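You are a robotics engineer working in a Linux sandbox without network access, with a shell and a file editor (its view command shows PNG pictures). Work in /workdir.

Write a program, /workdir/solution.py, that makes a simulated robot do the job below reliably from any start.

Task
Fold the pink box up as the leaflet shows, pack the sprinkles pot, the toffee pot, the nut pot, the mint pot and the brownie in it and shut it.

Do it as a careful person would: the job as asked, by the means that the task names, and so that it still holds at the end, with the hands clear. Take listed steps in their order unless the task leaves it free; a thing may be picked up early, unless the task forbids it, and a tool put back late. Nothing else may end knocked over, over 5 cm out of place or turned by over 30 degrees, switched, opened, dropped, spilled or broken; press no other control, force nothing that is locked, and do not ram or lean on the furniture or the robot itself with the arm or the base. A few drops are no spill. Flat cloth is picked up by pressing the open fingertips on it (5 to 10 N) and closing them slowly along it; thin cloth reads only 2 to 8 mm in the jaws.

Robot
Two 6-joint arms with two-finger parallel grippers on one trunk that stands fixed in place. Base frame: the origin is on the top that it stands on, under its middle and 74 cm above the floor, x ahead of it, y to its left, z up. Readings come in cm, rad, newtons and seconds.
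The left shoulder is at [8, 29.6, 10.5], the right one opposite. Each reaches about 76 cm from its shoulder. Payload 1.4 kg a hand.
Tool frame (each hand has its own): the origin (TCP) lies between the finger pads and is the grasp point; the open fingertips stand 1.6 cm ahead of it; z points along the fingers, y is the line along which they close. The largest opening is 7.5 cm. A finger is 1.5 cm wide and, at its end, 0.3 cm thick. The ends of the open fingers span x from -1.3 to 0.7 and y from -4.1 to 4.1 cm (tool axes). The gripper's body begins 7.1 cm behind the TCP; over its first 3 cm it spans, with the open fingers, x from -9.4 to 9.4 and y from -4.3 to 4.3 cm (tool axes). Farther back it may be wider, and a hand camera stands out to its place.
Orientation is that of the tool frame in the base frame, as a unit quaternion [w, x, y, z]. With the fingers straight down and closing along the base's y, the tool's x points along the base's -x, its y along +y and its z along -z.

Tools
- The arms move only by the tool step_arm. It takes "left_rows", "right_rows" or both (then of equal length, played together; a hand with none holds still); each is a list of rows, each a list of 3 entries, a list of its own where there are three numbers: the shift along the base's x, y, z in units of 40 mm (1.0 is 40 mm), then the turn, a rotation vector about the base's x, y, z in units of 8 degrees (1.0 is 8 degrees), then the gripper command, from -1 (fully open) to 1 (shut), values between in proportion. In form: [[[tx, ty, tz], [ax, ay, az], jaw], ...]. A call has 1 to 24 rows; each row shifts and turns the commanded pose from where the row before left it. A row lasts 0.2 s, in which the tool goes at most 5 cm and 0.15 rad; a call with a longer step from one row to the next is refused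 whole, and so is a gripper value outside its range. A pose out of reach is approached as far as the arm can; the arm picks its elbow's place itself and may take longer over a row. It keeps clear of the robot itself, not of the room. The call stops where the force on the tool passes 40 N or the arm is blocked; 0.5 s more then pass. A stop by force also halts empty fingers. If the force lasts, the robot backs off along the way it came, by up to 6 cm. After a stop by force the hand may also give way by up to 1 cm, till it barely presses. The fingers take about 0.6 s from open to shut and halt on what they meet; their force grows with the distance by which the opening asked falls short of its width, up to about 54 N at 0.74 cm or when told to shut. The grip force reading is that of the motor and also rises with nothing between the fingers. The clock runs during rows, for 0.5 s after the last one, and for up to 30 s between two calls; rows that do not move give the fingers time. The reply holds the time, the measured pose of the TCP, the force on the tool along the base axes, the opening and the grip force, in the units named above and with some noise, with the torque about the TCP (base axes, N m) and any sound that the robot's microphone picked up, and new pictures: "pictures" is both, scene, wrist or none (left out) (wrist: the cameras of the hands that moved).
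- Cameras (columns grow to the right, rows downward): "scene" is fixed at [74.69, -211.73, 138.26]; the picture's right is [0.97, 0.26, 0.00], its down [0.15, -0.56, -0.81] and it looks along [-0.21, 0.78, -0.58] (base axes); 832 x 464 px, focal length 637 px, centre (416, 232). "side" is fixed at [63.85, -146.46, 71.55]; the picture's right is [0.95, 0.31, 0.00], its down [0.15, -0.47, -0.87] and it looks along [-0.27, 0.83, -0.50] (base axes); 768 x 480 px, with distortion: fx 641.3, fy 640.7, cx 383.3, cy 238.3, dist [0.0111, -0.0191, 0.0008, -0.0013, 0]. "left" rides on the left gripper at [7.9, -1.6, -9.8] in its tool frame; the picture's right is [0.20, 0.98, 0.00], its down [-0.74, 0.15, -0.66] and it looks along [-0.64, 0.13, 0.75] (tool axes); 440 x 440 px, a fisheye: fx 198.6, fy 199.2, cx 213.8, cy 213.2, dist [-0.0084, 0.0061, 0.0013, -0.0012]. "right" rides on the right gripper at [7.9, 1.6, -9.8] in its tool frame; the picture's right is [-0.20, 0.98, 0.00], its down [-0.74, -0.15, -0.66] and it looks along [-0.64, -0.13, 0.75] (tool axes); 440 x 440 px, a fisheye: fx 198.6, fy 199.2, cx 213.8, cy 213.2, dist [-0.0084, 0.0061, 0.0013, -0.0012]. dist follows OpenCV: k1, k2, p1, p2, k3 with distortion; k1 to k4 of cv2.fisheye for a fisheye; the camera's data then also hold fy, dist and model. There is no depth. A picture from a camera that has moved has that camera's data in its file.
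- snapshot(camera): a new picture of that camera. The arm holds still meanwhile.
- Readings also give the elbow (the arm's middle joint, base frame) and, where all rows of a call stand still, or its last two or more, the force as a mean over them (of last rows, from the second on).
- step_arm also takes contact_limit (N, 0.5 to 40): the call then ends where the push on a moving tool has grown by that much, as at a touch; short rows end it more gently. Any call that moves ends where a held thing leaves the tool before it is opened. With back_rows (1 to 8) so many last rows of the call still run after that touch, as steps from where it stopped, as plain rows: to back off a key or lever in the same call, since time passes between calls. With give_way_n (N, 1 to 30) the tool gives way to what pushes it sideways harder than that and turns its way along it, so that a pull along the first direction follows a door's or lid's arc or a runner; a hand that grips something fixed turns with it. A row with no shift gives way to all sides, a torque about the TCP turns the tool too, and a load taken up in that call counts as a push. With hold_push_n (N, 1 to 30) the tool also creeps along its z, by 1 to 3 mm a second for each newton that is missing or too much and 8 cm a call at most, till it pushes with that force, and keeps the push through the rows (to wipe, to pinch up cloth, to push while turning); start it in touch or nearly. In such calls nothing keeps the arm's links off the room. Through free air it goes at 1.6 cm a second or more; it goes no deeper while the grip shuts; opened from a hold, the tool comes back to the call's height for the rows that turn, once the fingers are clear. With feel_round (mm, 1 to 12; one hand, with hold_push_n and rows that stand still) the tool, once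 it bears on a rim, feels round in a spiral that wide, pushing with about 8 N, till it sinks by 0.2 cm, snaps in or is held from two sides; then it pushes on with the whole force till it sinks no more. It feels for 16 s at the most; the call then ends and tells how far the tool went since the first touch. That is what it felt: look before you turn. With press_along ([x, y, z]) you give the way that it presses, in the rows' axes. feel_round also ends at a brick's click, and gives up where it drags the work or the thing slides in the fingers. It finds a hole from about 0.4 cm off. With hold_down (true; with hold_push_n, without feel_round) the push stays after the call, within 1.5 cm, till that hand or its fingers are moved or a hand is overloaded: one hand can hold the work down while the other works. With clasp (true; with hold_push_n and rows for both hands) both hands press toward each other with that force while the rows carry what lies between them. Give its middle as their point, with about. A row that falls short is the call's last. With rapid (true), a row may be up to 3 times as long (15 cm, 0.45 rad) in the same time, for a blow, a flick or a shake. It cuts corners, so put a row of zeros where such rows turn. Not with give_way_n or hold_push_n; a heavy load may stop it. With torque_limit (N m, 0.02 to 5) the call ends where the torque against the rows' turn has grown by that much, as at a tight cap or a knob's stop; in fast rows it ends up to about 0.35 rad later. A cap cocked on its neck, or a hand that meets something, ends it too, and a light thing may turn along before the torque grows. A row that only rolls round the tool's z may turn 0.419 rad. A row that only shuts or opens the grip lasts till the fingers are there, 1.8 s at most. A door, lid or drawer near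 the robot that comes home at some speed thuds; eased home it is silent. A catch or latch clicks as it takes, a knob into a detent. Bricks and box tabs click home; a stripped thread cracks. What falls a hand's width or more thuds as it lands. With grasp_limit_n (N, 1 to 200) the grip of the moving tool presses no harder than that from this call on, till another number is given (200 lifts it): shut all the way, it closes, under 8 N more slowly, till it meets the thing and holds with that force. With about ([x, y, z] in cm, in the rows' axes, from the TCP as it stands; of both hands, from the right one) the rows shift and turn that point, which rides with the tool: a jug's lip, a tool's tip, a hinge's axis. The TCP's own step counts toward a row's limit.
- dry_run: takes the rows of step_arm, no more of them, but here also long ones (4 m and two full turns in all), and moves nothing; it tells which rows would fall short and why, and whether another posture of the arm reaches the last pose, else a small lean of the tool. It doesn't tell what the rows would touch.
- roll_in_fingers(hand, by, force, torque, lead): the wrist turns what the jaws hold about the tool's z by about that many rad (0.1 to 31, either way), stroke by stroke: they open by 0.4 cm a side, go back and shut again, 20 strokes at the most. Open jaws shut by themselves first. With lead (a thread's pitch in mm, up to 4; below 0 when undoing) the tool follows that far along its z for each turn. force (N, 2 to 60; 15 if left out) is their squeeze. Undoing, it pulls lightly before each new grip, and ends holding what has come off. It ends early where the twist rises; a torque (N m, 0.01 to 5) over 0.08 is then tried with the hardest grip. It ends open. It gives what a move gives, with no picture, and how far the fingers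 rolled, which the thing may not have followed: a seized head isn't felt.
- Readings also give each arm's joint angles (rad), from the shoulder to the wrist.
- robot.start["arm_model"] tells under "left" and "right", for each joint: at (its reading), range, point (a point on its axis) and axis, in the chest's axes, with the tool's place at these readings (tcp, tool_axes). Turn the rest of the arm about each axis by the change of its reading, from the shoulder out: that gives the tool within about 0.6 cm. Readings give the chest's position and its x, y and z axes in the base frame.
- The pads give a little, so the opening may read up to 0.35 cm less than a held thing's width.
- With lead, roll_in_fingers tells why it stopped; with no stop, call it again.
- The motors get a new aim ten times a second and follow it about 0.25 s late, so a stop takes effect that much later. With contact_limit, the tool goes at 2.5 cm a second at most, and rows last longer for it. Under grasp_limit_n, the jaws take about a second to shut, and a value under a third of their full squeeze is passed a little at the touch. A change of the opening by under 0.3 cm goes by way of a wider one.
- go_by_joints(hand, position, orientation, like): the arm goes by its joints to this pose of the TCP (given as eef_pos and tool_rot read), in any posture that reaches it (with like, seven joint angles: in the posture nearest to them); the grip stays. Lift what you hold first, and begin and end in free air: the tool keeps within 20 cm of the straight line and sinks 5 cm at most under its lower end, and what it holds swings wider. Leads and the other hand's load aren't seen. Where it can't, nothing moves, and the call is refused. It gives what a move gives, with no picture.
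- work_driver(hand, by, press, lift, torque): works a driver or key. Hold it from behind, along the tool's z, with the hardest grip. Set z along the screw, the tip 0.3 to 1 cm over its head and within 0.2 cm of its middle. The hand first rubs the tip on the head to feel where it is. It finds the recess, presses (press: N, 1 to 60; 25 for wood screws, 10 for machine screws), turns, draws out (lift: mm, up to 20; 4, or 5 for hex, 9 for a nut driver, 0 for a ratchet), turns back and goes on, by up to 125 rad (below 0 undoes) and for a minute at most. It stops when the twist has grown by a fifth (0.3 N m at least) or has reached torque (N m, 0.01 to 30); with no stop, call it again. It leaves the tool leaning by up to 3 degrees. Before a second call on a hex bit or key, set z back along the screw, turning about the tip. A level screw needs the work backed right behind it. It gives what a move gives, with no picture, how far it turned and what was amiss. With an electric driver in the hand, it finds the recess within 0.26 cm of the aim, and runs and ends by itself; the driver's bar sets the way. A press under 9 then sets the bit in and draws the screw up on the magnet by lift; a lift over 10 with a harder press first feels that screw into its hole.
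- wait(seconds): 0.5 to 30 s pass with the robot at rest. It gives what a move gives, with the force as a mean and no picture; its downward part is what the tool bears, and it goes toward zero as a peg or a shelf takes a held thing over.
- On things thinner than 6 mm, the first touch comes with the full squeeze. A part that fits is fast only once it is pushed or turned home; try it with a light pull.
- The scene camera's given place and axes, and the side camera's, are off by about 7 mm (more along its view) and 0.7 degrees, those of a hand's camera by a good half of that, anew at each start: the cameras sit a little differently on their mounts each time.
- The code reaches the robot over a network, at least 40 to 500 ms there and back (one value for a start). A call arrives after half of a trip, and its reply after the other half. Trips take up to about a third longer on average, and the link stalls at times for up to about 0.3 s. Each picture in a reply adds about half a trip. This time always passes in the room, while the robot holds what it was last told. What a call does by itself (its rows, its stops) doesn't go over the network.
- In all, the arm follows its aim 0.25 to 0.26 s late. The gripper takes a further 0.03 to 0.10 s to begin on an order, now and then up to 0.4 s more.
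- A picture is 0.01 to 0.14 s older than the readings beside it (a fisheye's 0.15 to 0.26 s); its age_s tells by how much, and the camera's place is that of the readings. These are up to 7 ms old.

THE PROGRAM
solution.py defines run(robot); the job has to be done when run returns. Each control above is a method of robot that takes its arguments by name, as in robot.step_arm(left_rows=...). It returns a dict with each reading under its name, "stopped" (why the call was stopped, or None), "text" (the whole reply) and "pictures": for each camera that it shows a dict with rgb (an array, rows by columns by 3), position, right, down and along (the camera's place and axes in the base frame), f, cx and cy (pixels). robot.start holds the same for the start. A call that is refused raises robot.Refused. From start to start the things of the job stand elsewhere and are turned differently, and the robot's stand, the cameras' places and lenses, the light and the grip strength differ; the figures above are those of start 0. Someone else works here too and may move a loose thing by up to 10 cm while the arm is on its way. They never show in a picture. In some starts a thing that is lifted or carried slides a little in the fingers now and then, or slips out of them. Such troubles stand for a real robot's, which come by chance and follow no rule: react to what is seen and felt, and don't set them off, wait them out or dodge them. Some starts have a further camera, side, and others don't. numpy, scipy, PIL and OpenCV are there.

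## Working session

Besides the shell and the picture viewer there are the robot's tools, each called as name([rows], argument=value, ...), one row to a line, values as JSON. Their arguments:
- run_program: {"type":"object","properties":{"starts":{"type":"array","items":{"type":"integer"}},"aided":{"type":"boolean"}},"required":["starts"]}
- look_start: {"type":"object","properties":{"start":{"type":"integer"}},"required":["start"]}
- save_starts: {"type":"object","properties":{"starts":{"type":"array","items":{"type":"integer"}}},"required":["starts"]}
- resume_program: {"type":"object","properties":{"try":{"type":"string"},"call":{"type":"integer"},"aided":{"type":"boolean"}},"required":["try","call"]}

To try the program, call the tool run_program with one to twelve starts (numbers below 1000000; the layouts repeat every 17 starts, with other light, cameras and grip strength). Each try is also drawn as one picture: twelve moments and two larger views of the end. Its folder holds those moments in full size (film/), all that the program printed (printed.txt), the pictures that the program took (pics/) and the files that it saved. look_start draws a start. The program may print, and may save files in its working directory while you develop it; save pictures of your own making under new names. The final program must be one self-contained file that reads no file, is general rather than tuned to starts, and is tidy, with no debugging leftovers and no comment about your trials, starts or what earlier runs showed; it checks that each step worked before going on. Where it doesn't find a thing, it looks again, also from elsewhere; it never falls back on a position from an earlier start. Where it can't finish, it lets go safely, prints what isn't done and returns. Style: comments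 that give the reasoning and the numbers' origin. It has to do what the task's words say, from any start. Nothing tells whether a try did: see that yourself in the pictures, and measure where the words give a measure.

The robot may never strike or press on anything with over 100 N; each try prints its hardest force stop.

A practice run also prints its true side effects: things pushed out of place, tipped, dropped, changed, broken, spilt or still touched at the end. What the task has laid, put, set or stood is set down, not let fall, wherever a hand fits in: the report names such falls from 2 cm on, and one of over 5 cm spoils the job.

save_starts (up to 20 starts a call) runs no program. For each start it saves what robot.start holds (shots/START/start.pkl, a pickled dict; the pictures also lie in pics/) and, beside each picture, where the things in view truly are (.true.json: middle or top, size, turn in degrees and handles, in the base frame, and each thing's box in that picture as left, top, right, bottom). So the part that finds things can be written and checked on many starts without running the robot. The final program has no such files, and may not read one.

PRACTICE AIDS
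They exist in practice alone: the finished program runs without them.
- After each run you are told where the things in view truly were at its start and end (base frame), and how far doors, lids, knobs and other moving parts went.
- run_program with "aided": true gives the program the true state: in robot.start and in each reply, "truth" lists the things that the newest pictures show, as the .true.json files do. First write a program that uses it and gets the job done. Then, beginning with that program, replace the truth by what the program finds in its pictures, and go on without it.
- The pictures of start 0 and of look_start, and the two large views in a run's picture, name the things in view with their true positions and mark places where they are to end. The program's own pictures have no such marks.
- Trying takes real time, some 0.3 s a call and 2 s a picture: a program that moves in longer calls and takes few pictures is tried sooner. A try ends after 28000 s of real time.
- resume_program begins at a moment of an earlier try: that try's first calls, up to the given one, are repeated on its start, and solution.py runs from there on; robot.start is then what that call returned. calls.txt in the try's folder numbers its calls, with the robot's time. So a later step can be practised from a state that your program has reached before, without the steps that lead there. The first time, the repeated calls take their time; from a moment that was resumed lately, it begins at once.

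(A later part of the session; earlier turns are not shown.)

View /workdir/montage_090_end.png

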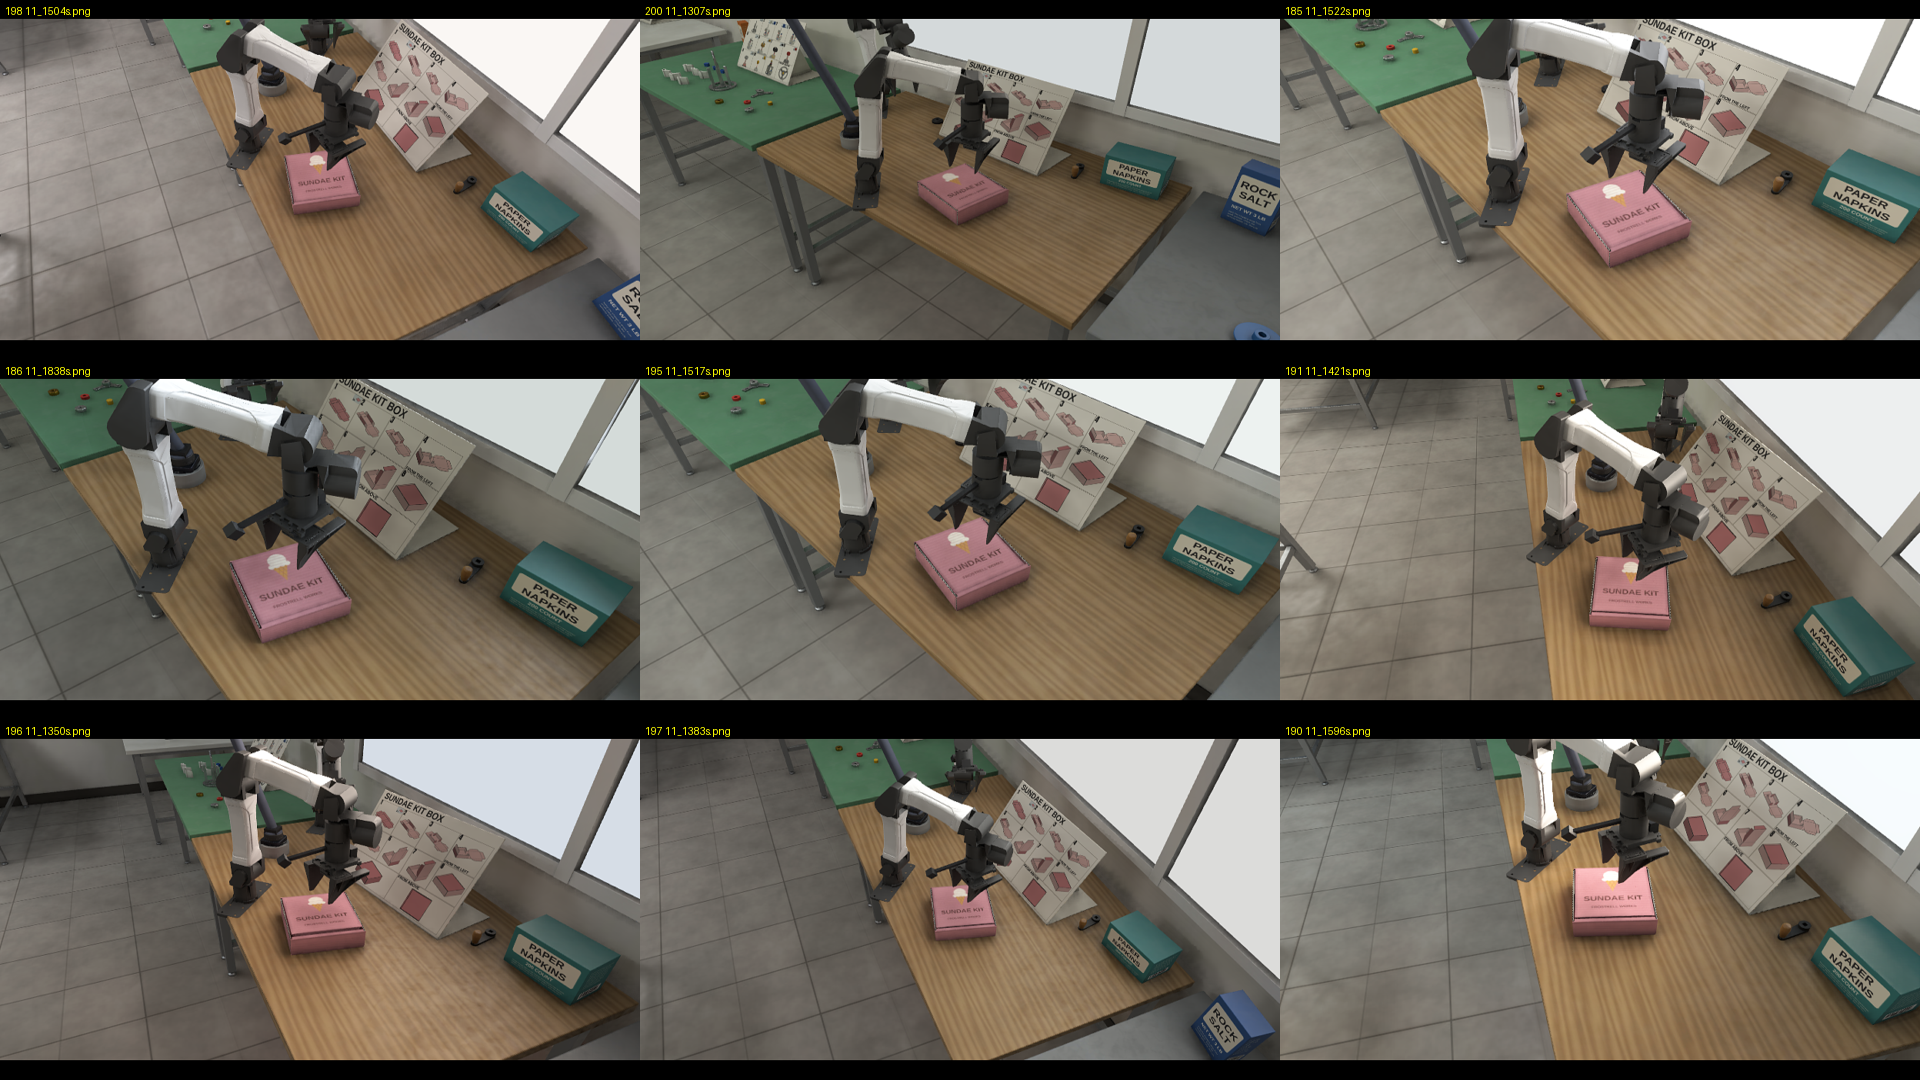

